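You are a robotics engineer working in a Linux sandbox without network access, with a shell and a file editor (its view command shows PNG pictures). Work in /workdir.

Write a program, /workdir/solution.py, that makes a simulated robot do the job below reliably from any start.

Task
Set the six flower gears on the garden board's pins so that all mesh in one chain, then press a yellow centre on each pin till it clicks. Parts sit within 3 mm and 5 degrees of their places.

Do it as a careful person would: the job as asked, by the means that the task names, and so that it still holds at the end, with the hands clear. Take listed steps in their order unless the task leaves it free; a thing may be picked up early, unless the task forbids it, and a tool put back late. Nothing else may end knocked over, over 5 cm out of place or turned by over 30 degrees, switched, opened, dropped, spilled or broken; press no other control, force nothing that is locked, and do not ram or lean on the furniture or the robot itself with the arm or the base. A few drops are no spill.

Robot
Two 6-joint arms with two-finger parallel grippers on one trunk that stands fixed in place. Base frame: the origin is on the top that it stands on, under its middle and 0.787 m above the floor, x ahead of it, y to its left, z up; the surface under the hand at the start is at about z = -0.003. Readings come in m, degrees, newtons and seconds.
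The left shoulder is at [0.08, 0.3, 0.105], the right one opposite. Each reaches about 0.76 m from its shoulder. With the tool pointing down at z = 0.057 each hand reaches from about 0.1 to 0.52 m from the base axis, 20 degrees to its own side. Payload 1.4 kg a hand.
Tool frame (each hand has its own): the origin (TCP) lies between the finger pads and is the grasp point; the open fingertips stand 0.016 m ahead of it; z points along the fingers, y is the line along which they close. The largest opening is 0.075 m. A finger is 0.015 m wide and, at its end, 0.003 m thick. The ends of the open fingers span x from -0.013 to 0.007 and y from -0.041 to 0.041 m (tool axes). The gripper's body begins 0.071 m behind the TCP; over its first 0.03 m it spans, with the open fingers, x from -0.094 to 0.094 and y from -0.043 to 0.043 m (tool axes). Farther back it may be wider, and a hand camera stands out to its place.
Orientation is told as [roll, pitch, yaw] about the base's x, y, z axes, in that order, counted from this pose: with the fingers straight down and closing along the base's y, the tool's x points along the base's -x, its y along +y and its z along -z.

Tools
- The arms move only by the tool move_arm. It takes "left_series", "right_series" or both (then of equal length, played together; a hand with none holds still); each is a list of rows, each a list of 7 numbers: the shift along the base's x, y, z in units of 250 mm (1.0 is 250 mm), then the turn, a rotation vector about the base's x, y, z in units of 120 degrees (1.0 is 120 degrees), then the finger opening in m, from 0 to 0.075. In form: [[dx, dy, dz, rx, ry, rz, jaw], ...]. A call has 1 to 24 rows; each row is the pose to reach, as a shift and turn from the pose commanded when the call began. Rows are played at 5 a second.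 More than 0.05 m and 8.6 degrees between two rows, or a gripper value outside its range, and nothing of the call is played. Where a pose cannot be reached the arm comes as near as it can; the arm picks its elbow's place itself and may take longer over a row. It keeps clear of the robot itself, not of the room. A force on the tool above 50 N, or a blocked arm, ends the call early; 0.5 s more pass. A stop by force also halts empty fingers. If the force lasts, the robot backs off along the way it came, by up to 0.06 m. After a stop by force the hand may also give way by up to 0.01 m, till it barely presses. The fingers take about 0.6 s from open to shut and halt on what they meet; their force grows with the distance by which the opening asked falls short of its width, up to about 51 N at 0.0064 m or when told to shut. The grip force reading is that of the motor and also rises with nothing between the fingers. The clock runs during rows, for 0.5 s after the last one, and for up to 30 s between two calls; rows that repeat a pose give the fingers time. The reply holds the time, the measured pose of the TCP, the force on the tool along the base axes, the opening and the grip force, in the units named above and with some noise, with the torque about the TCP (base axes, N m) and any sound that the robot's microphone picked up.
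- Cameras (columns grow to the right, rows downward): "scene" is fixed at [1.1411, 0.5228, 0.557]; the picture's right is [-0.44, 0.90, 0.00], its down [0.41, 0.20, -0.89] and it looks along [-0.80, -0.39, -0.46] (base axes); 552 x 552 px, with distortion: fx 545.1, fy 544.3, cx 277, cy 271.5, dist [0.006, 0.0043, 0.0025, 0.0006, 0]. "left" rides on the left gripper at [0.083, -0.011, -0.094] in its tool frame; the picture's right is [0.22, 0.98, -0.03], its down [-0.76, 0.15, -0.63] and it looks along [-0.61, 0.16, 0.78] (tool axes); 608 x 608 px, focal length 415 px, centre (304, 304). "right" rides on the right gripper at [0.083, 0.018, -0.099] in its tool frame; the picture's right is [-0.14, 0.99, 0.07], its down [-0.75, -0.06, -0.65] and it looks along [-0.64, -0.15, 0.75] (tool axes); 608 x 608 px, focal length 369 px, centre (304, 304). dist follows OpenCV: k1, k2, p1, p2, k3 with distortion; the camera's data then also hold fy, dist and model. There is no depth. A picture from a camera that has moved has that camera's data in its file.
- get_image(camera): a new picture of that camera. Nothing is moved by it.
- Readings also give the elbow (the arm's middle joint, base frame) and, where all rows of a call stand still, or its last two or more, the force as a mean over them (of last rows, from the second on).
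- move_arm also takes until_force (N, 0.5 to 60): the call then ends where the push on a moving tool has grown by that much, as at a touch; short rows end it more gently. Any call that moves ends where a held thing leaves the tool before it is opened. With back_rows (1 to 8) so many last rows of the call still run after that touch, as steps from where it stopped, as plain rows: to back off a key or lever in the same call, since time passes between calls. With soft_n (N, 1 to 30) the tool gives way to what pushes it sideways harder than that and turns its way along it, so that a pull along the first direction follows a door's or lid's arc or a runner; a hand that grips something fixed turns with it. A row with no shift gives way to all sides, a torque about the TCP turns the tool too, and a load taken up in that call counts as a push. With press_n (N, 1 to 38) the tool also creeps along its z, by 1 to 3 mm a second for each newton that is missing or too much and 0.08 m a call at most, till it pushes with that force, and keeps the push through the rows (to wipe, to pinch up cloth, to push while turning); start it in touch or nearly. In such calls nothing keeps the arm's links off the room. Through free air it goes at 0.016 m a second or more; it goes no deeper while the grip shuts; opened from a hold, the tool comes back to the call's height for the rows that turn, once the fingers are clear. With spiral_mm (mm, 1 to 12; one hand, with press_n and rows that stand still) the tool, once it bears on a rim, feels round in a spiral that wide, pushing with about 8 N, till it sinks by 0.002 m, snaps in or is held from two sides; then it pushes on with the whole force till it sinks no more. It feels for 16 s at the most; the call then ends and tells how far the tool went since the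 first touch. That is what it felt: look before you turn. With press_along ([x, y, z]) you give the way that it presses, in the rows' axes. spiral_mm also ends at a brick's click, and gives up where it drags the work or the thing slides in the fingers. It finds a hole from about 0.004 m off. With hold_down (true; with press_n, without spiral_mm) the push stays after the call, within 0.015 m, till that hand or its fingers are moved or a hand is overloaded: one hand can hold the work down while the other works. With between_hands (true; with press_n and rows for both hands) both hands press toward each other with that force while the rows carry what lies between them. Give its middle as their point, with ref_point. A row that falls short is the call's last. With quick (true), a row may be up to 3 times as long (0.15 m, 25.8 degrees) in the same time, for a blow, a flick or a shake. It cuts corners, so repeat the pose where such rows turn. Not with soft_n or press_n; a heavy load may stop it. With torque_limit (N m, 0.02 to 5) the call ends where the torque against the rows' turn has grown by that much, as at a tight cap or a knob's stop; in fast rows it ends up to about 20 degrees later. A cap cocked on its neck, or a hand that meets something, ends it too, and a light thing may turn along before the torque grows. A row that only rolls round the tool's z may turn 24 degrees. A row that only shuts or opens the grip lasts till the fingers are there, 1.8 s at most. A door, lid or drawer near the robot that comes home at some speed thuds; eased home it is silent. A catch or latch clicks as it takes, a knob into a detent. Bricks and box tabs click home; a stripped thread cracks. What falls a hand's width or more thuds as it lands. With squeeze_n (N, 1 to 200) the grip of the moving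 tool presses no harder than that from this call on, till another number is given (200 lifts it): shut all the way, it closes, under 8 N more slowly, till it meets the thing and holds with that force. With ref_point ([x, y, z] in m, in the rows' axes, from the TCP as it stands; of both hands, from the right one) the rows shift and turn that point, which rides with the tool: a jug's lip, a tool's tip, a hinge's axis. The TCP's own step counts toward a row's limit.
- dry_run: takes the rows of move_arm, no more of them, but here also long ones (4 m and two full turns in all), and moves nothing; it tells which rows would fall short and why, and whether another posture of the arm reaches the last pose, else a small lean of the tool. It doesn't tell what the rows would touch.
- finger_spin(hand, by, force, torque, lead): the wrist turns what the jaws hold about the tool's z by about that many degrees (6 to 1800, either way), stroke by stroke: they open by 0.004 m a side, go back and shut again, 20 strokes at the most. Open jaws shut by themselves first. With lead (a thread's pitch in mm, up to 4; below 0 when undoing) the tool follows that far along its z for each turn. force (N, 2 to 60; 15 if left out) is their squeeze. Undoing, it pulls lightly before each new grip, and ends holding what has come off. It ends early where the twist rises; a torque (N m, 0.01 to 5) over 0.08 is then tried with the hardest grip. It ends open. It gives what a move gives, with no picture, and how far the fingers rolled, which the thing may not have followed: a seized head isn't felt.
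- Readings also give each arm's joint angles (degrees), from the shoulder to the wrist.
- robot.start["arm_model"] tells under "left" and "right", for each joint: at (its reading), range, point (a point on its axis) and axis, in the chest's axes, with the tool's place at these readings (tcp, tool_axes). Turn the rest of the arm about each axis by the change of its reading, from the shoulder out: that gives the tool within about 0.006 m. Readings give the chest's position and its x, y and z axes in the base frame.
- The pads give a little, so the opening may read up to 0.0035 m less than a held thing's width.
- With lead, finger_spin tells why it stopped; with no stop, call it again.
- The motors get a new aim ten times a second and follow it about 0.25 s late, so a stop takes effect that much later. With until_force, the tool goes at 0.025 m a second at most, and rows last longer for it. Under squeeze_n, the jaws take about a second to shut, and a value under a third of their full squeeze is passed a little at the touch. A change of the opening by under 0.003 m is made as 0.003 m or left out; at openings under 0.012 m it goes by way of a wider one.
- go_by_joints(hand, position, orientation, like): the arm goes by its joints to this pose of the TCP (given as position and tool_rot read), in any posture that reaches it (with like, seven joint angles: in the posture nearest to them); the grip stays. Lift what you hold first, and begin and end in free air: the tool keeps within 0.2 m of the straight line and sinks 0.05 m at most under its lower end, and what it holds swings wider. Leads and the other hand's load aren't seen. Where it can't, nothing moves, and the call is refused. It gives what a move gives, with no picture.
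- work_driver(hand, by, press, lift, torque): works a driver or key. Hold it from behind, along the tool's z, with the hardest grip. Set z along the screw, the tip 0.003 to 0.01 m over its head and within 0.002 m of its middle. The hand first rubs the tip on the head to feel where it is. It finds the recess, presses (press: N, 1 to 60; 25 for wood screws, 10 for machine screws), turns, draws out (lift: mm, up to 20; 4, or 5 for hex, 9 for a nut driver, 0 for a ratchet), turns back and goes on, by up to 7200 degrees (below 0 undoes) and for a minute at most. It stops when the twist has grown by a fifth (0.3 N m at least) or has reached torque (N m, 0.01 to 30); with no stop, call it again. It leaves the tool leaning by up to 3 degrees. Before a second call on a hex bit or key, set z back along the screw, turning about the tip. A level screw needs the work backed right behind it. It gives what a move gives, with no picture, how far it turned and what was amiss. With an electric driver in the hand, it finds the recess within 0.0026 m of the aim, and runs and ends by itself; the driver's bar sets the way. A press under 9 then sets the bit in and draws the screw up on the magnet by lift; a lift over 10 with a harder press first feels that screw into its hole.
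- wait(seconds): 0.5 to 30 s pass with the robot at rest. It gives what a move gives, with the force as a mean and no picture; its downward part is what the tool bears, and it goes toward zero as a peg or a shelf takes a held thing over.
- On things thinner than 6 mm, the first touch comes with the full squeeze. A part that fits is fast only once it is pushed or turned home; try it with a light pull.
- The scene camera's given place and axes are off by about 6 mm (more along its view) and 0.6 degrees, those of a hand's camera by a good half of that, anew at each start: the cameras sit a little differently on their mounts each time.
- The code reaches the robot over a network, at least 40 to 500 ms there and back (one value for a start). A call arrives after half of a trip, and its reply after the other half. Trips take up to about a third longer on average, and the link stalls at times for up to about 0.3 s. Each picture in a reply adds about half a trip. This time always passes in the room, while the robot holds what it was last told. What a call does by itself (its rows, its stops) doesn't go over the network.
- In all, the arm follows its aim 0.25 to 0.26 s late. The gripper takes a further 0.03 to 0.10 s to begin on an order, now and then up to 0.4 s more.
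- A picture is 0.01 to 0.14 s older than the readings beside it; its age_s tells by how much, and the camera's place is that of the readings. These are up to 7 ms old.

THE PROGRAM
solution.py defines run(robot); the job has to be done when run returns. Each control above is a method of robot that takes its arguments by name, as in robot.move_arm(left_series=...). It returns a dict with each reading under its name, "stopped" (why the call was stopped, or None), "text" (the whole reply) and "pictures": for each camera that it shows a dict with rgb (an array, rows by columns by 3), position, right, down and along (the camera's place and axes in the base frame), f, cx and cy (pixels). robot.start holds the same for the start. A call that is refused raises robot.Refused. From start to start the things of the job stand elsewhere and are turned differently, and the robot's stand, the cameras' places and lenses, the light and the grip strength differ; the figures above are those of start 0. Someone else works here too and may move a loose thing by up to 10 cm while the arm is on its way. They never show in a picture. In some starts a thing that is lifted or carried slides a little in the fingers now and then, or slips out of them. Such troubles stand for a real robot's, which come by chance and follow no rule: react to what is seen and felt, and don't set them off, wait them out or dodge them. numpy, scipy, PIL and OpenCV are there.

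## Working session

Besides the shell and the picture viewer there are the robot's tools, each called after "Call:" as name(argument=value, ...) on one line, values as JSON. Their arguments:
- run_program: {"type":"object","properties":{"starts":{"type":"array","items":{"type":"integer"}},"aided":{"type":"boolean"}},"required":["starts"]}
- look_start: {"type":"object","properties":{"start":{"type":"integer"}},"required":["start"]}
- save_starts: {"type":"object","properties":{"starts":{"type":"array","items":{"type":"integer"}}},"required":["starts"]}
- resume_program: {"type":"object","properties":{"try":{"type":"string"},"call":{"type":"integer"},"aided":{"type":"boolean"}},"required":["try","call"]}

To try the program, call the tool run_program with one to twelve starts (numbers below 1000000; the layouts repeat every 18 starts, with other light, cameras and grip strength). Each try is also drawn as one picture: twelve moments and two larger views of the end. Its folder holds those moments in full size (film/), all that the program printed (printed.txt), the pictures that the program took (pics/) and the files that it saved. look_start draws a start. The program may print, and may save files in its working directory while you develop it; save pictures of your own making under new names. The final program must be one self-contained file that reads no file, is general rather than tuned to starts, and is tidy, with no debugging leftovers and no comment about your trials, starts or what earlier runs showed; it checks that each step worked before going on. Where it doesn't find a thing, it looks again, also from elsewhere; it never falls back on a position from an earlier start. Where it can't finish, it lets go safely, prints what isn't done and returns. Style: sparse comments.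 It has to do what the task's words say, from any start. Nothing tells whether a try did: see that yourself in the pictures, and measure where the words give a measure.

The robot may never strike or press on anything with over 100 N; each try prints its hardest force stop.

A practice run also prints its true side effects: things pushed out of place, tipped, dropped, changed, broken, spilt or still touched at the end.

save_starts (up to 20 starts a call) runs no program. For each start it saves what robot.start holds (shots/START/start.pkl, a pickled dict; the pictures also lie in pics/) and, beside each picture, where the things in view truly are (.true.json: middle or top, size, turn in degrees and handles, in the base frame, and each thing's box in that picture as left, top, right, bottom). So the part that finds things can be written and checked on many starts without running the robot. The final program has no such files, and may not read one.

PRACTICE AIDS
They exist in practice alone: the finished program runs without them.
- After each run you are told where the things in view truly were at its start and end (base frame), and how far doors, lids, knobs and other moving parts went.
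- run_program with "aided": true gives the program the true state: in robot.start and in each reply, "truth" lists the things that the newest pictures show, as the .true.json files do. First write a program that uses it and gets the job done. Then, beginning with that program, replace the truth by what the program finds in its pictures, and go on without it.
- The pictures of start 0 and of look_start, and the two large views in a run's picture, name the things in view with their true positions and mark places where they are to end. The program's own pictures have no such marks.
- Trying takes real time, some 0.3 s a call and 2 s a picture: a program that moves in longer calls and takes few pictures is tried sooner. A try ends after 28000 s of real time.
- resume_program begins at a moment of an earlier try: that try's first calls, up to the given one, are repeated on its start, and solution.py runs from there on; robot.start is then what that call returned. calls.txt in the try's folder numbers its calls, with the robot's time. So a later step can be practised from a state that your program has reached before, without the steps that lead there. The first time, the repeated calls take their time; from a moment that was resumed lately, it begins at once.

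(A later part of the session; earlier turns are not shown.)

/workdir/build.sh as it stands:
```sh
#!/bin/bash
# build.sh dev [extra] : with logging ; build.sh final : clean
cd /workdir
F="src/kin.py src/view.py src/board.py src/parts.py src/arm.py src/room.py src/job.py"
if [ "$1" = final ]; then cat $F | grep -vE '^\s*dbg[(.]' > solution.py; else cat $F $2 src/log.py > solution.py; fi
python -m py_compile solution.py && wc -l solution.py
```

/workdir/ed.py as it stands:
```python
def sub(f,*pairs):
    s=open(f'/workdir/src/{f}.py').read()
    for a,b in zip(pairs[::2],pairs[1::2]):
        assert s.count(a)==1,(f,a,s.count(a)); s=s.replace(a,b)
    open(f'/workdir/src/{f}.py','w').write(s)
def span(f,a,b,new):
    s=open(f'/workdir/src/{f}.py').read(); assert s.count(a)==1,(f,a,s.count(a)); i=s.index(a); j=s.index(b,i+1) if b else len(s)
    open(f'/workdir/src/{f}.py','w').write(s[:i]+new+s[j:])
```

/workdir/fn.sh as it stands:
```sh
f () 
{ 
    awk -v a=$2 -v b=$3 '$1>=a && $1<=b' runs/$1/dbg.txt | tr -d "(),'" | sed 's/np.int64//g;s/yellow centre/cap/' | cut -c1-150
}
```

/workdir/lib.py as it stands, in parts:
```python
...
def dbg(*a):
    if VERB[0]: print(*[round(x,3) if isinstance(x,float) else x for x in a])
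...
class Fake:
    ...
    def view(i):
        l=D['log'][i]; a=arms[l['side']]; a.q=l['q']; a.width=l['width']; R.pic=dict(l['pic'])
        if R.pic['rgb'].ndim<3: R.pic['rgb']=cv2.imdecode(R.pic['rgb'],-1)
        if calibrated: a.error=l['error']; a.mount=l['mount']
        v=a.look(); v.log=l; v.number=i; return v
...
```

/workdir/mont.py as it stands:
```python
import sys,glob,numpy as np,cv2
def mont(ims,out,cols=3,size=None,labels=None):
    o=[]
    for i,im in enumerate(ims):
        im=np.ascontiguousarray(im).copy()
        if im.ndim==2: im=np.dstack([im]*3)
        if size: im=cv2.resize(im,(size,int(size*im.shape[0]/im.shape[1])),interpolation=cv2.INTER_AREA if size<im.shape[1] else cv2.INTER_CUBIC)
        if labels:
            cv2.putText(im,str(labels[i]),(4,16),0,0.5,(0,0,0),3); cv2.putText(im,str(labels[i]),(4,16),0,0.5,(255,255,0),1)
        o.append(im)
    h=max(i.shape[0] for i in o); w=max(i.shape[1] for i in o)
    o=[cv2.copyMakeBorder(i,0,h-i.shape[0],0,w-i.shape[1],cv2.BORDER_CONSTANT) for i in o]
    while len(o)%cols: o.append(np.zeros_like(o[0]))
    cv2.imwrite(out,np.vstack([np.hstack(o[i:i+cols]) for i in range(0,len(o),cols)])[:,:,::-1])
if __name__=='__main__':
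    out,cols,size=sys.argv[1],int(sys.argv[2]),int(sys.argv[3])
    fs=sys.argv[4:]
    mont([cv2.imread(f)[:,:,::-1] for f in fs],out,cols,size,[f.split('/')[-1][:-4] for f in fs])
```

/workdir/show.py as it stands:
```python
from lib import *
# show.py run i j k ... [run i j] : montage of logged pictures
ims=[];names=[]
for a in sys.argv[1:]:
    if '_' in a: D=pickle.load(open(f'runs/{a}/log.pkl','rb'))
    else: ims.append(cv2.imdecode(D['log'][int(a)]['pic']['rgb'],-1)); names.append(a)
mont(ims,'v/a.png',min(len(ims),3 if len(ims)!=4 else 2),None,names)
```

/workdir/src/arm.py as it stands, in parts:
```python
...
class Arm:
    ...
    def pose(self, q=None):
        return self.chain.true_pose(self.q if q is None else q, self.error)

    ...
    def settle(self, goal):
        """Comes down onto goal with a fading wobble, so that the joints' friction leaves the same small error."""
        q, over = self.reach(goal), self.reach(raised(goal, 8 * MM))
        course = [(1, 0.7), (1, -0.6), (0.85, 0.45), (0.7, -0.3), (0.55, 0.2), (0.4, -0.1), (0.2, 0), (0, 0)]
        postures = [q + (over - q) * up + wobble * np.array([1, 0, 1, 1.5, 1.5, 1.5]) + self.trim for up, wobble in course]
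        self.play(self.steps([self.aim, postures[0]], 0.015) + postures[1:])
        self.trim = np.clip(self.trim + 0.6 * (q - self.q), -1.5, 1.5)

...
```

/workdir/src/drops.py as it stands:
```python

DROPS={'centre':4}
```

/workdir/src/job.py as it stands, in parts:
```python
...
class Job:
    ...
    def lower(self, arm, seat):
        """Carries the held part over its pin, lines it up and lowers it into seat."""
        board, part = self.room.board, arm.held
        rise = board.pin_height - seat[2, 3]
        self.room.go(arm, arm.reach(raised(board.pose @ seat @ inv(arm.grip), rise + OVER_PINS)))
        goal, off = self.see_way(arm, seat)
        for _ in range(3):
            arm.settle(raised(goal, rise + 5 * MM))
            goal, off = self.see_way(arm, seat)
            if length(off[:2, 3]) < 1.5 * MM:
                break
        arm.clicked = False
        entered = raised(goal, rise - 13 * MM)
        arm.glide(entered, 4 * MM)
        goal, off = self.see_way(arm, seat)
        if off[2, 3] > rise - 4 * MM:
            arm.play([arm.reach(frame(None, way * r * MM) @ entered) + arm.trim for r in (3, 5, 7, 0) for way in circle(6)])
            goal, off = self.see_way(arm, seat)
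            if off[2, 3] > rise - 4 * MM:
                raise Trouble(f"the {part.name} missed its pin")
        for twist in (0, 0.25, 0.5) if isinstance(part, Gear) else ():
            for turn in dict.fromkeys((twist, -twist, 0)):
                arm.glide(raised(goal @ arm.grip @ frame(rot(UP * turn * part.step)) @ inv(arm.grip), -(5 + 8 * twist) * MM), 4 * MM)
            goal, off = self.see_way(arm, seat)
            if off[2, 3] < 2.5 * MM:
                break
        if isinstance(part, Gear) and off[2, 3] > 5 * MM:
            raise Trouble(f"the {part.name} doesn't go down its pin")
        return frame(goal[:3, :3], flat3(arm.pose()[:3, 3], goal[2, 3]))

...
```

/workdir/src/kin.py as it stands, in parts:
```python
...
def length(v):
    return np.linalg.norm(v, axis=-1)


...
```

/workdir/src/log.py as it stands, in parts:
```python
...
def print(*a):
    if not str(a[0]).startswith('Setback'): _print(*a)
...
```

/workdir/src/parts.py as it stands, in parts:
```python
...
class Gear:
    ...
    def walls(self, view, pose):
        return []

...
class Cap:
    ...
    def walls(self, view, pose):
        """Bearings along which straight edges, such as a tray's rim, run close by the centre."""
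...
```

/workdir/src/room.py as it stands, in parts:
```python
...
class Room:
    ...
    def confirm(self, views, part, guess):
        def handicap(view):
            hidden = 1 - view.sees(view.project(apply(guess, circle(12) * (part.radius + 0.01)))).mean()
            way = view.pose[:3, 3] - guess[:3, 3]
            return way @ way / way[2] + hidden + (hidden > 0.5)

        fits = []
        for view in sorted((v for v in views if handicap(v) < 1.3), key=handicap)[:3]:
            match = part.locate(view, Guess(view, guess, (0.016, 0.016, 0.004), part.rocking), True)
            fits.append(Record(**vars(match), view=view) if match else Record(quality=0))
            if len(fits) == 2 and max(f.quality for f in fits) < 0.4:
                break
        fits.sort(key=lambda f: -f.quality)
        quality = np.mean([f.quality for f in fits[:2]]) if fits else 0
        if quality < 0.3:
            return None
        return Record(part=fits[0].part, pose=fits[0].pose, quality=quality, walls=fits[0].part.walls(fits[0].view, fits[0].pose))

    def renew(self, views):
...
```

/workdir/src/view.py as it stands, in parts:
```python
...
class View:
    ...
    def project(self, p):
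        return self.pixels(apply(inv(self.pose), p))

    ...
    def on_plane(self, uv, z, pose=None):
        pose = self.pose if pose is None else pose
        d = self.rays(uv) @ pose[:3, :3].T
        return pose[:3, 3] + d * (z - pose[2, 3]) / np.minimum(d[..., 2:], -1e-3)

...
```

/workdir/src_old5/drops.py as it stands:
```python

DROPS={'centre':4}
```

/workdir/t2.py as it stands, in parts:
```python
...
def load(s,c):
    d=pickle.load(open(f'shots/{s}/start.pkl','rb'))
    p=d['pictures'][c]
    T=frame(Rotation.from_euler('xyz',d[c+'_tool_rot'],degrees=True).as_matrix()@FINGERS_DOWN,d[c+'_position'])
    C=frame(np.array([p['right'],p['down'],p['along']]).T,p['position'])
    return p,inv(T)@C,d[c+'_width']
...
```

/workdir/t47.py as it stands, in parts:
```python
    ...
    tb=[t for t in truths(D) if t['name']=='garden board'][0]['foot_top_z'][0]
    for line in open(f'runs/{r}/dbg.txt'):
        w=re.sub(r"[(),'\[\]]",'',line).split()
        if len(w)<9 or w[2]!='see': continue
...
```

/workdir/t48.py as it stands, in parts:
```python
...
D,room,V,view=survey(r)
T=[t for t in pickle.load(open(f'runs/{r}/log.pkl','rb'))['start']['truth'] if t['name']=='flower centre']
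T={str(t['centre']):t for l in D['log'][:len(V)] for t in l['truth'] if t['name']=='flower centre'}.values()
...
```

View /workdir/v/a.png

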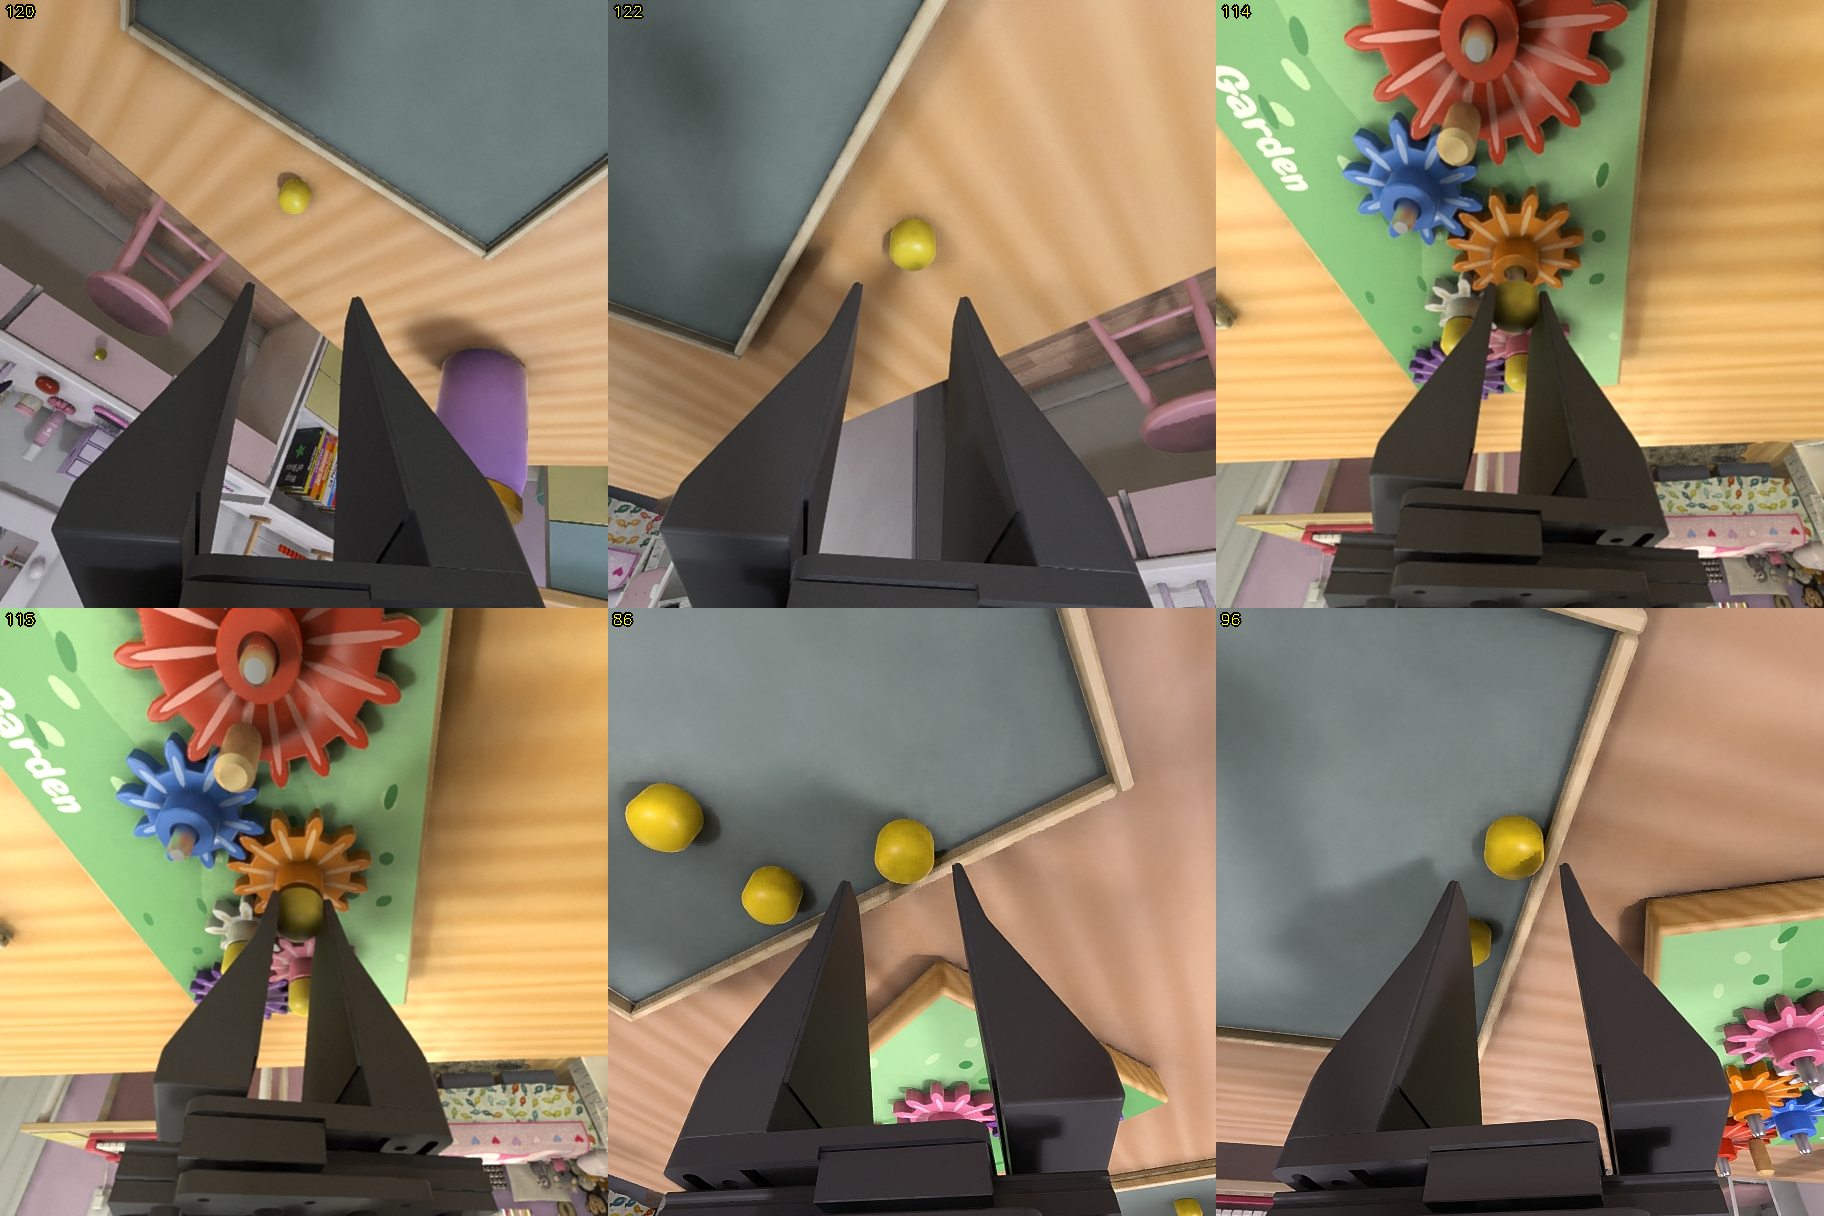

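```bash
cd /workdir && cat > t53.py <<'EOF'
from lib import *
import re
# line-up statistics
A=[]
for r in sys.argv[1:]:
    D=pickle.load(open(f'{r}/log.pkl','rb')); tag={m['call']:m['tag'].split('/')[-1] for m in D['moves']}; seq=[]; held={l['call']:l['held'] for l in D['log']}
    for line in open(f'{r}/dbg.txt'):
        w=re.sub(r"[(),'\[\]]",'',line).split()
        if len(w)>3 and w[2]=='OFF':
            c=int(w[0]); o=np.array(w[3:6],float); t=tag.get(c-1)
            if t=='travel': seq=[]
            elif t=='settle': seq.append(o)
            elif seq: A.append(('gear' in held[c],len(seq),length(seq[-1][:2]),seq[-1][2]-o[2],length(seq[0][:2]))); seq=[]
A=np.array(A)
for g in (1,0):
    B=A[A[:,0]==g]; print('gear' if g else 'cap',len(B),np.bincount(B[:,1].astype(int)),'first',np.percentile(B[:,4],[50,90]),'blocked at',B[B[:,3]<9,2],'worst ok',np.sort(B[B[:,3]>=9,2])[-5:])
EOF
python t53.py runs/023* runs/020*
```

```text
gear 121 [ 0 82 31  8] first [1.2 2.2] blocked at [0.91 2.79 1.53] worst ok [1.43 1.49 1.5  2.24 2.51]
cap 128 [ 0 88 30 10] first [1.07 2.25] blocked at [0.78 0.7  0.36 0.78 0.82 0.4  0.36 1.12 1.1  0.73 1.72 0.71 1.17 0.81 0.42 0.58 0.22] worst ok [1.5  1.53 1.9  1.92 2.15]
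```

```bash
cd /workdir && cat > e7.py <<'EOF'
from ed import *
sub('job','''        for _ in range(3):
            arm.settle(raised''','''        for _ in range(5):
            arm.settle(raised''')
sub('room','''        return Record(part=fits[0].part, pose=fits[0].pose, quality=quality, walls=fits[0].part.walls(fits[0].view, fits[0].pose))
''','''        part, view, pose = fits[0].part, fits[0].view, fits[0].pose
        if pose[2, 3] < self.table:
            pose[:3, 3] = view.on_plane(view.project(pose[:3, 3]), self.table)
        return Record(part=part, pose=pose, quality=quality, walls=part.walls(view, pose))
''')
EOF
python e7.py; echo "
DROPS={'gear':3}" > src/drops.py; ./build.sh dev src/drops.py
```

```text
2030 solution.py
```

Call:
run_program(starts=[104,112,113,114,115,116], aided=true)

```text
start 104: the program ran to its end; ended at 773 s after 387 calls; force stops 0; side effects: none; picture: runs/024_start104/film.png
truly, at the start (base frame, m): garden board middle [0.479, 0.185, 0.028], turned 161.0 degrees; red flower gear middle [0.557, 0.56, 0.021], turned 172.0 degrees; blue flower gear middle [0.427, 0.587, 0.014], turned -107.0 degrees; orange flower gear middle [0.356, -0.212, 0.014], turned -42.0 degrees; white flower gear middle [0.526, 0.442, 0.014], turned 8.0 degrees; pink flower gear middle [0.405, -0.107, 0.014], turned -38.0 degrees; purple flower gear middle [0.253, -0.156, 0.014], turned 69.0 degrees; flower centre middle [0.583, 0.647, 0.007], turned -117.0 degrees; flower centre middle [0.504, 0.601, 0.012], turned 39.0 degrees; flower centre middle [0.491, 0.475, 0.012], turned -38.0 degrees; flower centre middle [0.371, 0.031, 0.007], turned 114.0 degrees; flower centre middle [0.305, -0.047, 0.012], turned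 67.0 degrees; flower centre middle [0.318, 0.044, 0.007], turned 94.0 degrees; activity tray middle [0.323, -0.133, 0.004], turned -116.0 degrees; purple pyjama top middle [0.369, -0.499, 0.001], its own corners (two of the hem, then the upper outer ends) [[0.164, -0.257, 0.0], [0.072, -0.61, 0.002], [0.422, -0.797, 0.001], [0.562, -0.266, 0.001]], the middle of its top edge [0.586, -0.556, 0.0], 100% lying open; activity tray middle [0.502, 0.513, 0.004], turned -109.0 degrees
truly, at the end (base frame, m): garden board middle [0.479, 0.185, 0.028], turned 161.0 degrees; red flower gear middle [0.558, 0.127, 0.042], turned 153.0 degrees; blue flower gear middle [0.526, 0.181, 0.035], turned -165.0 degrees; orange flower gear middle [0.478, 0.16, 0.035], turned -16.0 degrees; white flower gear middle [0.457, 0.203, 0.035], turned -24.0 degrees; pink flower gear middle [0.414, 0.191, 0.035], turned -38.0 degrees; purple flower gear middle [0.398, 0.248, 0.035], turned 128.0 degrees; flower centre middle [0.478, 0.16, 0.055], turned -166.0 degrees; flower centre middle [0.558, 0.127, 0.055], turned -24.0 degrees; flower centre middle [0.526, 0.181, 0.055], turned -72.0 degrees; flower centre middle [0.397, 0.249, 0.055], turned 140.0 degrees; flower centre middle [0.457, 0.203, 0.055], turned 109.0 degrees; flower centre middle [0.413, 0.191, 0.055], turned 119.0 degrees; purple pyjama top middle [0.369, -0.499, 0.001], its own corners (two of the hem, then the upper outer ends) [[0.164, -0.257, 0.0], [0.072, -0.61, 0.002], [0.422, -0.797, 0.001], [0.562, -0.266, 0.001]], the middle of its top edge [0.586, -0.556, 0.0], 100% lying open; activity tray middle [0.502, 0.512, 0.004], turned -108.0 degrees; activity tray middle [0.323, -0.133, 0.004], turned -116.0 degrees
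The purple gear has slipped out of the fingers.
The purple gear has slipped out of the fingers.
The pink gear has slipped out of the fingers.

start 112: the program ran to its end; ended at 654 s after 402 calls; force stops 0; side effects: none; picture: runs/024_start112/film.png
truly, at the start (base frame, m): garden board middle [0.296, -0.028, 0.021], turned 79.0 degrees; red flower gear middle [0.21, -0.362, 0.014], turned -153.0 degrees; blue flower gear middle [0.3, 0.234, 0.007], turned -119.0 degrees; orange flower gear middle [0.353, 0.348, 0.007], turned 150.0 degrees; white flower gear middle [0.208, -0.228, 0.007], turned 89.0 degrees; pink flower gear middle [0.305, -0.332, 0.007], turned -149.0 degrees; purple flower gear middle [0.462, 0.315, 0.007], turned -99.0 degrees; flower centre middle [0.229, -0.473, 0.0], turned -124.0 degrees; flower centre middle [0.297, -0.271, 0.005], turned -64.0 degrees; flower centre middle [0.351, -0.289, 0.005], turned 101.0 degrees; flower centre middle [0.403, 0.264, 0.005], turned 36.0 degrees; flower centre middle [0.36, 0.191, 0.005], turned 150.0 degrees; flower centre middle [0.448, 0.185, 0.005], turned 138.0 degrees; activity tray middle [0.4, 0.28, -0.002], turned 76.0 degrees; activity tray middle [0.255, -0.329, -0.002], turned 77.0 degrees; model tower middle [0.643, 0.426, 0.077], turned -131.0 degrees
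truly, at the end (base frame, m): garden board middle [0.296, -0.028, 0.021], turned 79.0 degrees; red flower gear middle [0.246, -0.124, 0.033], turned -149.0 degrees; blue flower gear middle [0.298, -0.08, 0.027], turned -146.0 degrees; orange flower gear middle [0.268, -0.031, 0.027], turned 119.0 degrees; white flower gear middle [0.312, 0.0, 0.027], turned -161.0 degrees; pink flower gear middle [0.291, 0.044, 0.027], turned -78.0 degrees; purple flower gear middle [0.352, 0.073, 0.027], turned -165.0 degrees; flower centre middle [0.245, -0.124, 0.047], turned -27.0 degrees; flower centre middle [0.298, -0.08, 0.047], turned -31.0 degrees; flower centre middle [0.268, -0.03, 0.047], turned 152.0 degrees; flower centre middle [0.312, 0.0, 0.047], turned -3.0 degrees; flower centre middle [0.351, 0.073, 0.047], turned 100.0 degrees; flower centre middle [0.291, 0.045, 0.047], turned 160.0 degrees; activity tray middle [0.255, -0.329, -0.002], turned 77.0 degrees; activity tray middle [0.399, 0.279, -0.002], turned 76.0 degrees; purple pyjama top middle [0.363, 0.657, -0.006], its own corners (two of the hem, then the upper outer ends) [[0.57, 0.417, -0.006], [0.66, 0.77, -0.005], [0.307, 0.954, -0.005], [0.173, 0.422, -0.005]], the middle of its top edge [0.146, 0.712, -0.006], 100% lying open
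The purple gear has slipped out of the fingers.
The purple gear has slipped out of the fingers.
The purple gear has slipped out of the fingers.

start 113: the program ran to its end; ended at 722 s after 381 calls; force stops 0; side effects: none; picture: runs/024_start113/film.png
truly, at the start (base frame, m): garden board middle [0.245, 0.297, 0.023], turned -70.0 degrees; red flower gear middle [0.203, 0.671, 0.017], turned -113.0 degrees; blue flower gear middle [0.331, 0.031, 0.011], turned 132.0 degrees; orange flower gear middle [0.105, 0.628, 0.011], turned -118.0 degrees; white flower gear middle [0.259, 0.573, 0.011], turned 178.0 degrees; pink flower gear middle [0.38, -0.045, 0.011], turned 39.0 degrees; purple flower gear middle [0.28, -0.093, 0.011], turned 159.0 degrees; flower centre middle [0.172, 0.578, 0.009], turned -144.0 degrees; flower centre middle [0.132, 0.572, 0.009], turned 84.0 degrees; flower centre middle [0.245, 0.513, 0.009], turned -47.0 degrees; flower centre middle [0.285, 0.002, 0.009], turned -17.0 degrees; flower centre middle [0.25, 0.027, 0.009], turned 26.0 degrees; flower centre middle [0.236, -0.002, 0.009], turned 6.0 degrees; purple pyjama top middle [0.519, -0.381, -0.002], its own corners (two of the hem, then the upper outer ends) [[0.227, -0.258, -0.002], [0.305, -0.615, -0.001], [0.702, -0.622, -0.001], [0.585, -0.086, -0.001]], the middle of its top edge [0.738, -0.333, -0.002], 100% lying open; activity tray middle [0.307, -0.026, 0.002], turned -77.0 degrees; activity tray middle [0.181, 0.607, 0.002], turned -84.0 degrees
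truly, at the end (base frame, m): garden board middle [0.245, 0.297, 0.023], turned -70.0 degrees; red flower gear middle [0.239, 0.403, 0.036], turned -153.0 degrees; blue flower gear middle [0.216, 0.339, 0.03], turned 157.0 degrees; orange flower gear middle [0.266, 0.313, 0.03], turned -167.0 degrees; white flower gear middle [0.245, 0.266, 0.03], turned 121.0 degrees; pink flower gear middle [0.285, 0.238, 0.03], turned 146.0 degrees; purple flower gear middle [0.248, 0.184, 0.03], turned -171.0 degrees; flower centre middle [0.239, 0.402, 0.048], turned 151.0 degrees; flower centre middle [0.245, 0.266, 0.048], turned 13.0 degrees; flower centre middle [0.248, 0.185, 0.048], turned -163.0 degrees; flower centre middle [0.216, 0.339, 0.048], turned 64.0 degrees; flower centre middle [0.285, 0.238, 0.048], turned 90.0 degrees; flower centre middle [0.267, 0.313, 0.048], turned 51.0 degrees; purple pyjama top middle [0.519, -0.381, -0.002], its own corners (two of the hem, then the upper outer ends) [[0.227, -0.258, -0.002], [0.305, -0.615, -0.001], [0.702, -0.622, -0.001], [0.585, -0.086, -0.001]], the middle of its top edge [0.738, -0.333, -0.002], 100% lying open; activity tray middle [0.181, 0.606, 0.002], turned -84.0 degrees
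The pink gear has slipped out of the fingers.
The orange gear has slipped out of the fingers.
The orange gear has slipped out of the fingers.

start 114: the program ran to its end; ended at 3348 s after 1568 calls; force stops 0; side effects: none; picture: runs/024_start114/film.png
truly, at the start (base frame, m): garden board middle [0.46, -0.055, 0.02], turned -177.0 degrees; red flower gear middle [0.415, 0.358, 0.018], turned -151.0 degrees; blue flower gear middle [0.395, -0.314, 0.006], turned -11.0 degrees; orange flower gear middle [0.394, -0.421, 0.006], turned -20.0 degrees; white flower gear middle [0.479, 0.242, 0.012], turned -146.0 degrees; pink flower gear middle [0.277, 0.311, 0.006], turned -111.0 degrees; purple flower gear middle [0.289, -0.41, 0.006], turned 91.0 degrees; flower centre middle [0.331, 0.228, 0.004], turned 130.0 degrees; flower centre middle [0.294, 0.176, 0.004], turned 137.0 degrees; flower centre middle [0.298, 0.215, 0.004], turned -73.0 degrees; flower centre middle [0.327, -0.321, 0.004], turned -32.0 degrees; flower centre middle [0.467, -0.33, -0.001], turned 146.0 degrees; flower centre middle [0.272, -0.321, 0.004], turned -51.0 degrees; activity tray middle [0.357, 0.278, -0.003], turned -69.0 degrees; activity tray middle [0.339, -0.367, -0.003], turned -94.0 degrees; folded pyjama top middle [0.62, 0.132, -0.181]
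truly, at the end (base frame, m): garden board middle [0.461, -0.055, 0.02], turned -177.0 degrees; red flower gear middle [0.564, -0.081, 0.034], turned 132.0 degrees; blue flower gear middle [0.511, -0.04, 0.027], turned 34.0 degrees; orange flower gear middle [0.469, -0.081, 0.027], turned 8.0 degrees; white flower gear middle [0.43, -0.046, 0.027], turned 174.0 degrees; pink flower gear middle [0.391, -0.076, 0.027], turned -173.0 degrees; purple flower gear middle [0.351, -0.024, 0.027], turned 149.0 degrees; flower centre middle [0.51, -0.04, 0.048], turned 103.0 degrees; flower centre middle [0.431, -0.045, 0.048], turned 95.0 degrees; flower centre middle [0.351, -0.024, 0.048], turned -116.0 degrees; flower centre middle [0.391, -0.076, 0.048], turned 16.0 degrees; flower centre middle [0.467, -0.33, -0.001], turned 146.0 degrees; flower centre middle [0.47, -0.081, 0.048], turned -18.0 degrees; activity tray middle [0.339, -0.367, -0.003], turned -94.0 degrees; activity tray middle [0.357, 0.278, -0.003], turned -69.0 degrees; purple pyjama top middle [0.484, -0.718, -0.007], its own corners (two of the hem, then the upper outer ends) [[0.227, -0.532, -0.008], [0.222, -0.896, -0.007], [0.607, -0.994, -0.007], [0.615, -0.445, -0.007]], the middle of its top edge [0.708, -0.721, -0.008], 100% lying open
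The purple gear has slipped out of the fingers.
The pink gear has slipped out of the fingers.
The white gear has slipped out of the fingers.
Not done: 1 of the centres are not on their pins.

start 115: the program ran to its end; ended at 667 s after 389 calls; force stops 0; side effects: none; picture: runs/024_start115/film.png
truly, at the start (base frame, m): garden board middle [0.386, 0.062, 0.026], turned 7.0 degrees; red flower gear middle [0.303, 0.47, 0.019], turned -71.0 degrees; blue flower gear middle [0.381, -0.143, 0.013], turned 81.0 degrees; orange flower gear middle [0.416, -0.217, 0.013], turned 10.0 degrees; white flower gear middle [0.315, 0.344, 0.013], turned 12.0 degrees; pink flower gear middle [0.185, 0.432, 0.013], turned -68.0 degrees; purple flower gear middle [0.301, -0.292, 0.013], turned -62.0 degrees; flower centre middle [0.168, 0.37, 0.011], turned -179.0 degrees; flower centre middle [0.265, 0.325, 0.011], turned 119.0 degrees; flower centre middle [0.192, 0.34, 0.011], turned 11.0 degrees; flower centre middle [0.338, -0.208, 0.011], turned -28.0 degrees; flower centre middle [0.325, -0.143, 0.011], turned 149.0 degrees; flower centre middle [0.266, -0.199, 0.011], turned -46.0 degrees; activity tray middle [0.345, -0.233, 0.004], turned -81.0 degrees; seeds tin middle [0.559, 0.398, 0.055], turned 20.0 degrees; activity tray middle [0.254, 0.412, 0.004], turned -82.0 degrees
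truly, at the end (base frame, m): garden board middle [0.386, 0.062, 0.026], turned 7.0 degrees; red flower gear middle [0.292, 0.079, 0.038], turned 159.0 degrees; blue flower gear middle [0.342, 0.045, 0.032], turned 108.0 degrees; orange flower gear middle [0.377, 0.084, 0.032], turned 15.0 degrees; pink flower gear middle [0.446, 0.085, 0.032], turned -153.0 degrees; purple flower gear middle [0.486, 0.041, 0.032], turned -30.0 degrees; flower centre middle [0.377, 0.084, 0.05], turned -171.0 degrees; flower centre middle [0.447, 0.085, 0.05], turned 80.0 degrees; flower centre middle [0.291, 0.079, 0.05], turned -173.0 degrees; flower centre middle [0.342, 0.046, 0.05], turned -23.0 degrees; activity tray middle [0.254, 0.412, 0.004], turned -82.0 degrees; model tower middle [0.499, 0.544, 0.083], turned -9.0 degrees; activity tray middle [0.345, -0.233, 0.004], turned -81.0 degrees; seeds tin middle [0.559, 0.398, 0.055], turned 20.0 degrees; purple pyjama top middle [0.531, -0.584, 0.001], its own corners (two of the hem, then the upper outer ends) [[0.245, -0.446, 0.0], [0.304, -0.806, 0.001], [0.701, -0.834, 0.001], [0.612, -0.292, 0.001]], the middle of its top edge [0.752, -0.548, 0.0], 100% lying open; paint bottle middle [-0.063, 0.59, 0.073], turned 12.0 degrees
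The purple gear has slipped out of the fingers.
The purple gear has slipped out of the fingers.
The purple gear has slipped out of the fingers.

start 116: the program ran to its end; ended at 668 s after 391 calls; force stops 0; side effects: none; picture: runs/024_start116/film.png
truly, at the start (base frame, m): garden board middle [0.457, 0.129, 0.025], turned 173.0 degrees; red flower gear middle [0.594, 0.526, 0.019], turned -140.0 degrees; blue flower gear middle [0.471, -0.135, 0.012], turned 23.0 degrees; orange flower gear middle [0.428, -0.244, 0.012], turned -25.0 degrees; white flower gear middle [0.576, 0.432, 0.012], turned 131.0 degrees; pink flower gear middle [0.45, 0.533, 0.012], turned -178.0 degrees; purple flower gear middle [0.307, -0.22, 0.012], turned 86.0 degrees; flower centre middle [0.494, 0.387, 0.011], turned 28.0 degrees; flower centre middle [0.531, 0.362, 0.011], turned -38.0 degrees; flower centre middle [0.474, 0.433, 0.011], turned 155.0 degrees; flower centre middle [0.414, -0.127, 0.011], turned -43.0 degrees; flower centre middle [0.406, -0.072, 0.011], turned 38.0 degrees; flower centre middle [0.317, -0.16, 0.011], turned -140.0 degrees; activity tray middle [0.37, -0.175, 0.004], turned -99.0 degrees; activity tray middle [0.511, 0.458, 0.004], turned -99.0 degrees; shampoo bottle middle [0.224, 0.122, 0.083], turned -28.0 degrees
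truly, at the end (base frame, m): garden board middle [0.457, 0.129, 0.025], turned 173.0 degrees; red flower gear middle [0.547, 0.089, 0.037], turned 177.0 degrees; blue flower gear middle [0.505, 0.135, 0.031], turned 82.0 degrees; orange flower gear middle [0.461, 0.104, 0.031], turned 41.0 degrees; white flower gear middle [0.431, 0.142, 0.031], turned 146.0 degrees; pink flower gear middle [0.391, 0.121, 0.031], turned 122.0 degrees; purple flower gear middle [0.362, 0.174, 0.031], turned 77.0 degrees; flower centre middle [0.548, 0.089, 0.05], turned -9.0 degrees; flower centre middle [0.362, 0.174, 0.05], turned -75.0 degrees; flower centre middle [0.431, 0.142, 0.05], turned 117.0 degrees; flower centre middle [0.461, 0.104, 0.05], turned -16.0 degrees; flower centre middle [0.505, 0.135, 0.05], turned 91.0 degrees; flower centre middle [0.391, 0.12, 0.05], turned -115.0 degrees; purple pyjama top middle [0.436, -0.559, 0.0], its own corners (two of the hem, then the upper outer ends) [[0.216, -0.331, -0.001], [0.147, -0.69, 0.0], [0.509, -0.853, 0.0], [0.613, -0.314, 0.0]], the middle of its top edge [0.656, -0.602, -0.001], 100% lying open; activity tray middle [0.511, 0.458, 0.004], turned -99.0 degrees; shampoo bottle middle [0.224, 0.122, 0.083], turned -28.0 degrees
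The purple gear has slipped out of the fingers.
The purple gear has slipped out of the fingers.
The pink gear has slipped out of the fingers.
```

```bash
cd /workdir && . ./fn.sh; grep -H TROUBLE runs/024*/dbg.txt | grep -v DEV | cut -c10-130 | awk '{k=substr($1,1,8); $1=$2=$3=""; c[k $0]++} END{for(k in c) print c[k],k}' | sort -k2; grep -c snap runs/024_start115/dbg.txt; grep -E 'plan y|found y|snap' runs/024_start114/dbg.txt | tr -d "(),'" | head -20 | cut -c1-120;  grep clutter runs/024_start114/dbg.txt | tr -d ','
```

```text
2 start112   something beside the yellow centre is in the fingers' way
5 start114   no free way for the right arm
4 start114   the pink gear is nowhere to be seen
1 start114   the white gear doesn't sit on its pin
4 start114   the white gear is nowhere to be seen
3 start114   the yellow centre is nowhere to be seen
3 start114   the yellow centre isn't where it was
6
73 119 found yellow centre [0.98 0 0.96 0 0.96 0 0.94 0 0.91 0 0.64 0 0.48 0 0.43 90]
93 185 found yellow centre [0.94 0 0.93 0 0.67 0 0.39 90 0.38 0 0.36 0 0.33 90]
137 271 found yellow centre [0.86 0 0.85 0 0.69 90 0.4 0 0.36 90]
143 290 found yellow centre [0.95 0 0.86 0 0.85 0 0.8 0 0.7 0 0.36 90 0.33 90]
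169 338 found yellow centre [0.97 0 0.94 0 0.92 0 0.9 0 0.89 0 0.73 0 0.47 90 0.39 90]
191 394 found yellow centre [0.87 0 0.87 0 0.83 0 0.47 90 0.46 0 0.35 0]
197 414 found yellow centre [0.93 0 0.87 0 0.87 0 0.85 0 0.69 0 0.47 90 0.37 90]
224 462 found yellow centre [0.97 0 0.96 0 0.93 0 0.87 0 0.87 0 0.71 0 0.41 90 0.39 90]
251 522 found yellow centre [0.97 0 0.96 0 0.93 0 0.93 0 0.91 0 0.6 0 0.47 90 0.39 90]
256 560 found yellow centre [0.89 0 0.87 0 0.86 0 0.86 0 0.4 0 0.37 0 0.36 90]
262 580 found yellow centre [0.94 0 0.87 0 0.87 0 0.86 0 0.71 0 0.37 0 0.33 90]
289 627 found yellow centre [0.97 0 0.94 0 0.94 0 0.88 0 0.86 0 0.72 0 0.43 90 0.43 90]
316 687 found yellow centre [0.97 0 0.96 0 0.94 0 0.94 0 0.94 0 0.7 0 0.42 90 0.42 0]
321 721 found yellow centre [0.89 0 0.87 0 0.86 0 0.84 0 0.53 0 0.32 90]
327 741 found yellow centre [0.94 0 0.84 0 0.84 0 0.84 0 0.71 0 0.41 90 0.32 90]
353 789 found yellow centre [0.96 0 0.95 0 0.92 0 0.88 0 0.87 0 0.65 0 0.43 90 0.39 90]
375 844 found yellow centre [0.92 0 0.91 0 0.87 0 0.85 0 0.47 0 0.33 0 0.32 0]
381 864 found yellow centre [0.9 0 0.87 0 0.87 0 0.87 0 0.74 0 0.38 90 0.33 0]
408 912 found yellow centre [0.97 0 0.95 0 0.92 0 0.87 0 0.87 0 0.73 0 0.42 90 0.39 90]
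435 971 found yellow centre [0.97 0 0.96 0 0.95 0 0.94 0 0.94 0 0.67 0 0.44 0 0.42 90]
73 119 clutter [[0.33 -0.85 0.17 0.0 0.03] [0.46 -0.83 0.22 0.02 0.06] [0.63 -0.83 0.2 0.02 0.03] [0.84 -0.28 0.17 0.0 0.0] [0.81 -0.08 0.14 0.02 0.01] [-0.05 0.25 0.1 0.02 0.0] [0.25 0.51 0.14 0.02 0.0] [0.24 0.59 0.14 0.11 0.05] [0.49 0.56 0.14 0.01 0.03] [0.6 0.7 0.17 0.15 0.12] [0.47 0.61 0.16 0.0 0.01]]
```

View /workdir/runs/024_start114/film.png

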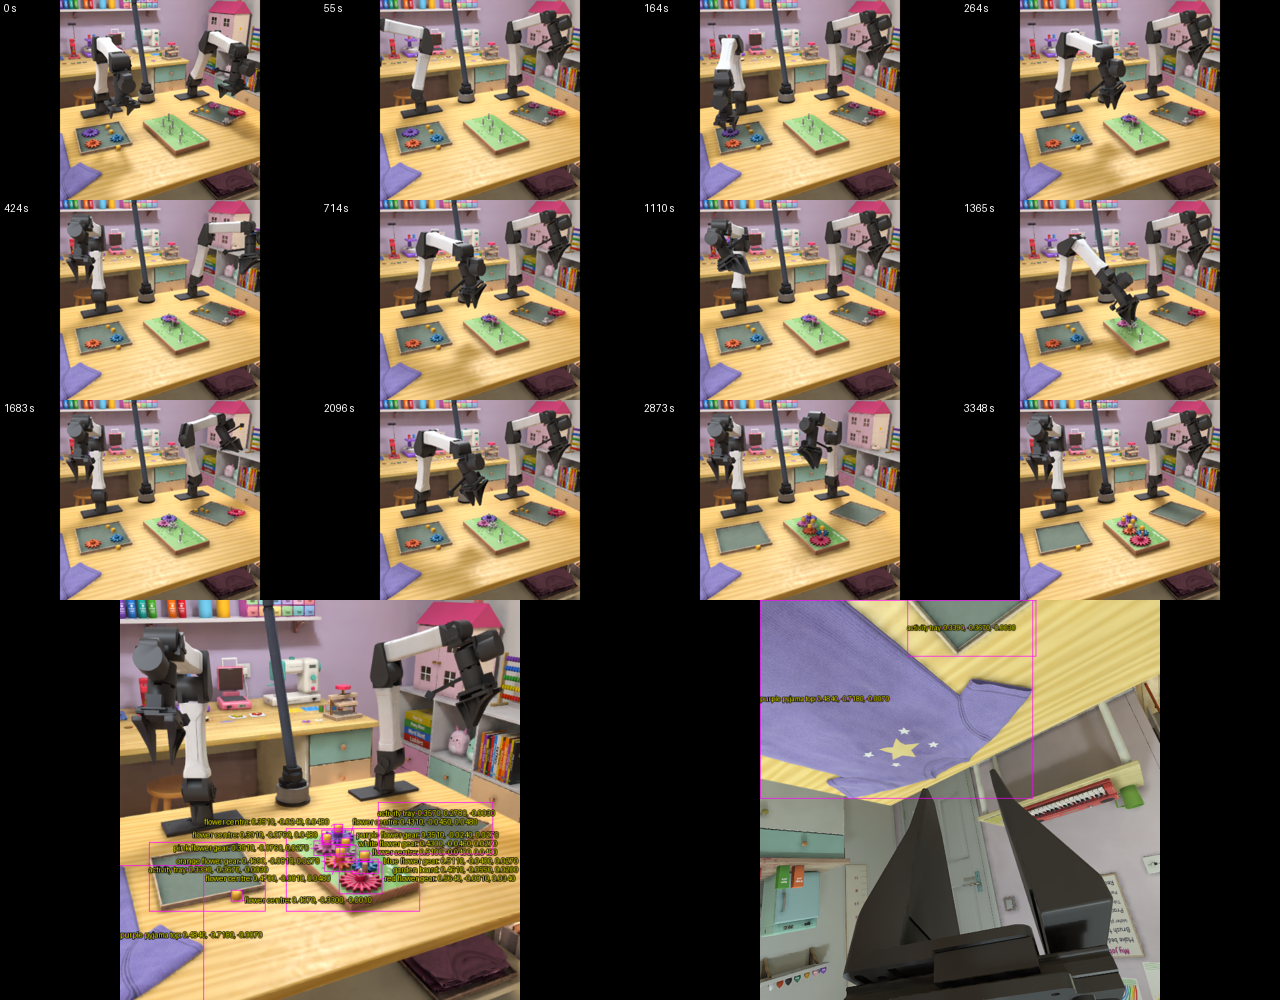

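```bash
cd /workdir && . ./fn.sh; grep -E 'TROUBLE|found (pink|white)|plan (pink|white)' runs/024_start114/dbg.txt | awk '!($3=="found" && $4=="white" && $1<640)' | tr -d "(),'" | cut -c1-70 | awk '{printf "%s | ",$0} /TROUBLE|plan/{print ""}' | sed 's/found //g;s/ gear//g' | cut -c1-260;  f 024_start114 1240 1600 | grep -E 'see |TROUBLE|plan' | cut -c1-100 | tail -22
```

```text
73 119 pink [0.64 0] | 87 173 TROUBLE DEV DROP | 
93 185 pink [] | 116 225 plan pink 0 left 20 15 17 27 2  | 
129 251 TROUBLE DEV DROP | 
137 271 pink [] | 143 290 pink [] | 169 338 pink [] | 185 379 TROUBLE no free way for the right arm | 
191 394 pink [] | 197 414 pink [] | 224 462 pink [] | 251 522 pink [] | 251 522 TROUBLE the pink is nowhere to be seen | 
256 560 pink [] | 262 580 pink [] | 289 627 pink [] | 316 687 pink [] | 316 687 TROUBLE the pink is nowhere to be seen | 
321 721 pink [] | 327 741 pink [0.35 0] | 353 789 pink [] | 369 830 TROUBLE no free way for the right arm | 
375 844 pink [] | 381 864 pink [] | 408 912 pink [] | 435 971 pink [] | 435 971 TROUBLE the pink is nowhere to be seen | 
440 1008 pink [] | 446 1027 pink [] | 473 1075 pink [] | 500 1135 pink [] | 500 1135 TROUBLE the pink is nowhere to be seen | 
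505 1169 pink [] | 511 1189 pink [0.34 0] | 537 1236 pink [0.54 0] | 537 1236 plan pink 0 left 20 -15 11 32 2  | 
559 1288 plan white 0 left 20 0 15 44 2  | 
571 1308 TROUBLE DEV DROP | 
578 1321 plan white 0 right 30 0 14 42 2  | 
606 1372 TROUBLE the white doesnt sit on its pin | 
644 1447 white [] | 660 1485 TROUBLE no free way for the right arm | 
666 1500 white [] | 672 1517 white [] | 698 1562 white [] | 725 1619 white [] | 725 1619 TROUBLE the white is nowhere to be seen | 
730 1651 white [] | 736 1668 white [] | 762 1714 white [0.3 0] | 789 1772 white [] | 789 1772 TROUBLE the white is nowhere to be seen | 
794 1803 white [] | 800 1820 white [] | 826 1865 white [0.32 0] | 853 1922 white [0.32 0] | 853 1922 TROUBLE the white is nowhere to be seen | 
858 1953 white [] | 864 1970 white [] | 890 2015 white [] | 917 2071 white [] | 917 2071 TROUBLE the white is nowhere to be seen | 
922 2102 white [] | 928 2120 white [] | 954 2164 white [] | 981 2221 white [0.85 0] | 981 2221 plan white 0 right 10 0 11 19 2  | 
1179 2586 TROUBLE the yellow centre isnt where it was | 
1234 2688 TROUBLE no free way for the right arm | 
1299 2809 TROUBLE the yellow centre is nowhere to be seen | 
1363 2933 TROUBLE the yellow centre is nowhere to be seen | 
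1417 3037 TROUBLE no free way for the right arm | 
1460 3128 TROUBLE the yellow centre isnt where it was | 
1501 3216 TROUBLE the yellow centre isnt where it was | 
1567 3338 TROUBLE the yellow centre is nowhere to be seen | 
1299 2809 TROUBLE the cap is nowhere to be seen
1363 2933 TROUBLE the cap is nowhere to be seen
1417 3037 TROUBLE no free way for the right arm
1455 3112 plan cap 0 right 35 0 4 64 2 
1458 3124 see 599 0 0.46 [7.0 1.4 -2.5] -2.5 0.3 [265]
1460 3128 see 600 0 0.37 [4.6 -2.6 -0.7] -3.2 5.0 [265]
1460 3128 TROUBLE the cap isnt where it was
1498 3202 plan cap 0 right 35 0 4 64 2 
1501 3216 see 617 0 0.41 [9.0 0.3 -3.3] -3.3 0.2 [265]
1501 3216 see 617 0 0.4 [9.0 0.3 -3.4] -3.4 0.1 [265]
1501 3216 TROUBLE the cap isnt where it was
1567 3338 TROUBLE the cap is nowhere to be seen
```

```bash
cd /workdir && . ./fn.sh; f 024_start114 1170 1180 | grep -E 'see |plan'; f 024_start114 571 612 | grep -vE 'found|grip'; cat > byc.py <<'EOF'
from lib import *
# byc.py run call... : log numbers of the first picture at or after each call
D=pickle.load(open(f'runs/{sys.argv[1]}/log.pkl','rb'))
print(*[next(i for i,l in enumerate(D['log']) if l['call']>=int(c)) for c in sys.argv[2:]])
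EOF
python show.py 024_start114 $(python byc.py 024_start114 136 142 606 666 1179) 599
```

```text
1176 2576 plan cap 0 right 35 0 4 64 2 
1179 2586 see 480 0 0.43 [7.1 1.6 -2.3] -2.3 0.3 [265]
1179 2586 see 480 0 0.43 [6.7 1.6 -2.2] -2.2 0.4 [265]
571 1308 TROUBLE DEV DROP
578 1321 plan white gear 0 right 30 0 14 42 2 
582 1337 see 237 0 0.87 [0.7 -0.2 1.3] 1.5 0.1 []
584 1340 see 238 0 0.78 [-0.5 -0.6 0.0] 1.6 0.6 []
586 1343 width 21.8 22.876 [-1.7 -1.4 0.0]
590 1348 board 13 15 [0.11 0.04 0.08] [1.7 0.1 -0.2] 0.1 [[0.1 -0.3 0.6] -0.1 [0.3 0.5 -0.1] 0.2]
590 1348 OFF [-2.4 0.7 46.5] -0.3 0.2 [0.2 0.1 -0.2]
592 1351 board 12 14 [0.1 0.04 0.07] [-0.4 0.4 -0.4] 0.1 [[0.0 -0.3 0.7] 0.1 [0.4 0.5 -0.2] 0.1]
592 1351 OFF [1.2 -1.2 43.0] 0.2 0.2 [-0.5 -0.6 -0.6]
594 1354 board 13 15 [0.1 0.04 0.07] [0.6 -0.2 -0.5] 0.1 [[0.1 -0.3 0.6] -0.0 [0.2 0.5 -0.0] -0.1]
594 1354 OFF [-0.0 -0.3 39.2] -0.1 0.2 [-0.9 -0.4 0.0]
596 1357 board 10 11 [0.11 0.04 0.06] [-0.2 -0.1 0.3] 0.1 [[0.0 -0.3 0.6] 0.0 [-0.1 0.5 0.4] -0.2]
596 1357 OFF [-0.4 -0.5 19.8] -0.3 0.1 [0.1 -0.5 0.5]
598 1360 board 9 11 [0.15 0.04 0.06] [0.6 0.3 -0.3] 0.1 [[-0.0 -0.2 0.6] 0.1 [-0.3 0.5 0.6] -0.1]
598 1360 OFF [-5.3 -2.8 2.5] 8.3 14.9 [-1.4 -0.5 3.5]
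602 1366 board 5 5 [0.14 0.05 0.07] [0.9 0.2 -0.5] 0.2 [[0.0 0.5 0.6] 6.3 [-0.3 0.5 0.6] -4.0]
602 1366 OFF [-3.9 1.5 2.3] 1.3 1.8 [-3.2 -0.8 4.6]
606 1372 board 6 6 [0.16 0.05 0.07] [-0.5 0.4 0.4] 0.1 [[-0.0 0.4 0.6] -0.3 [-0.0 0.4 0.2] 0.1]
606 1372 SEATED 246 False
606 1372 TROUBLE the white gear doesnt sit on its pin
```

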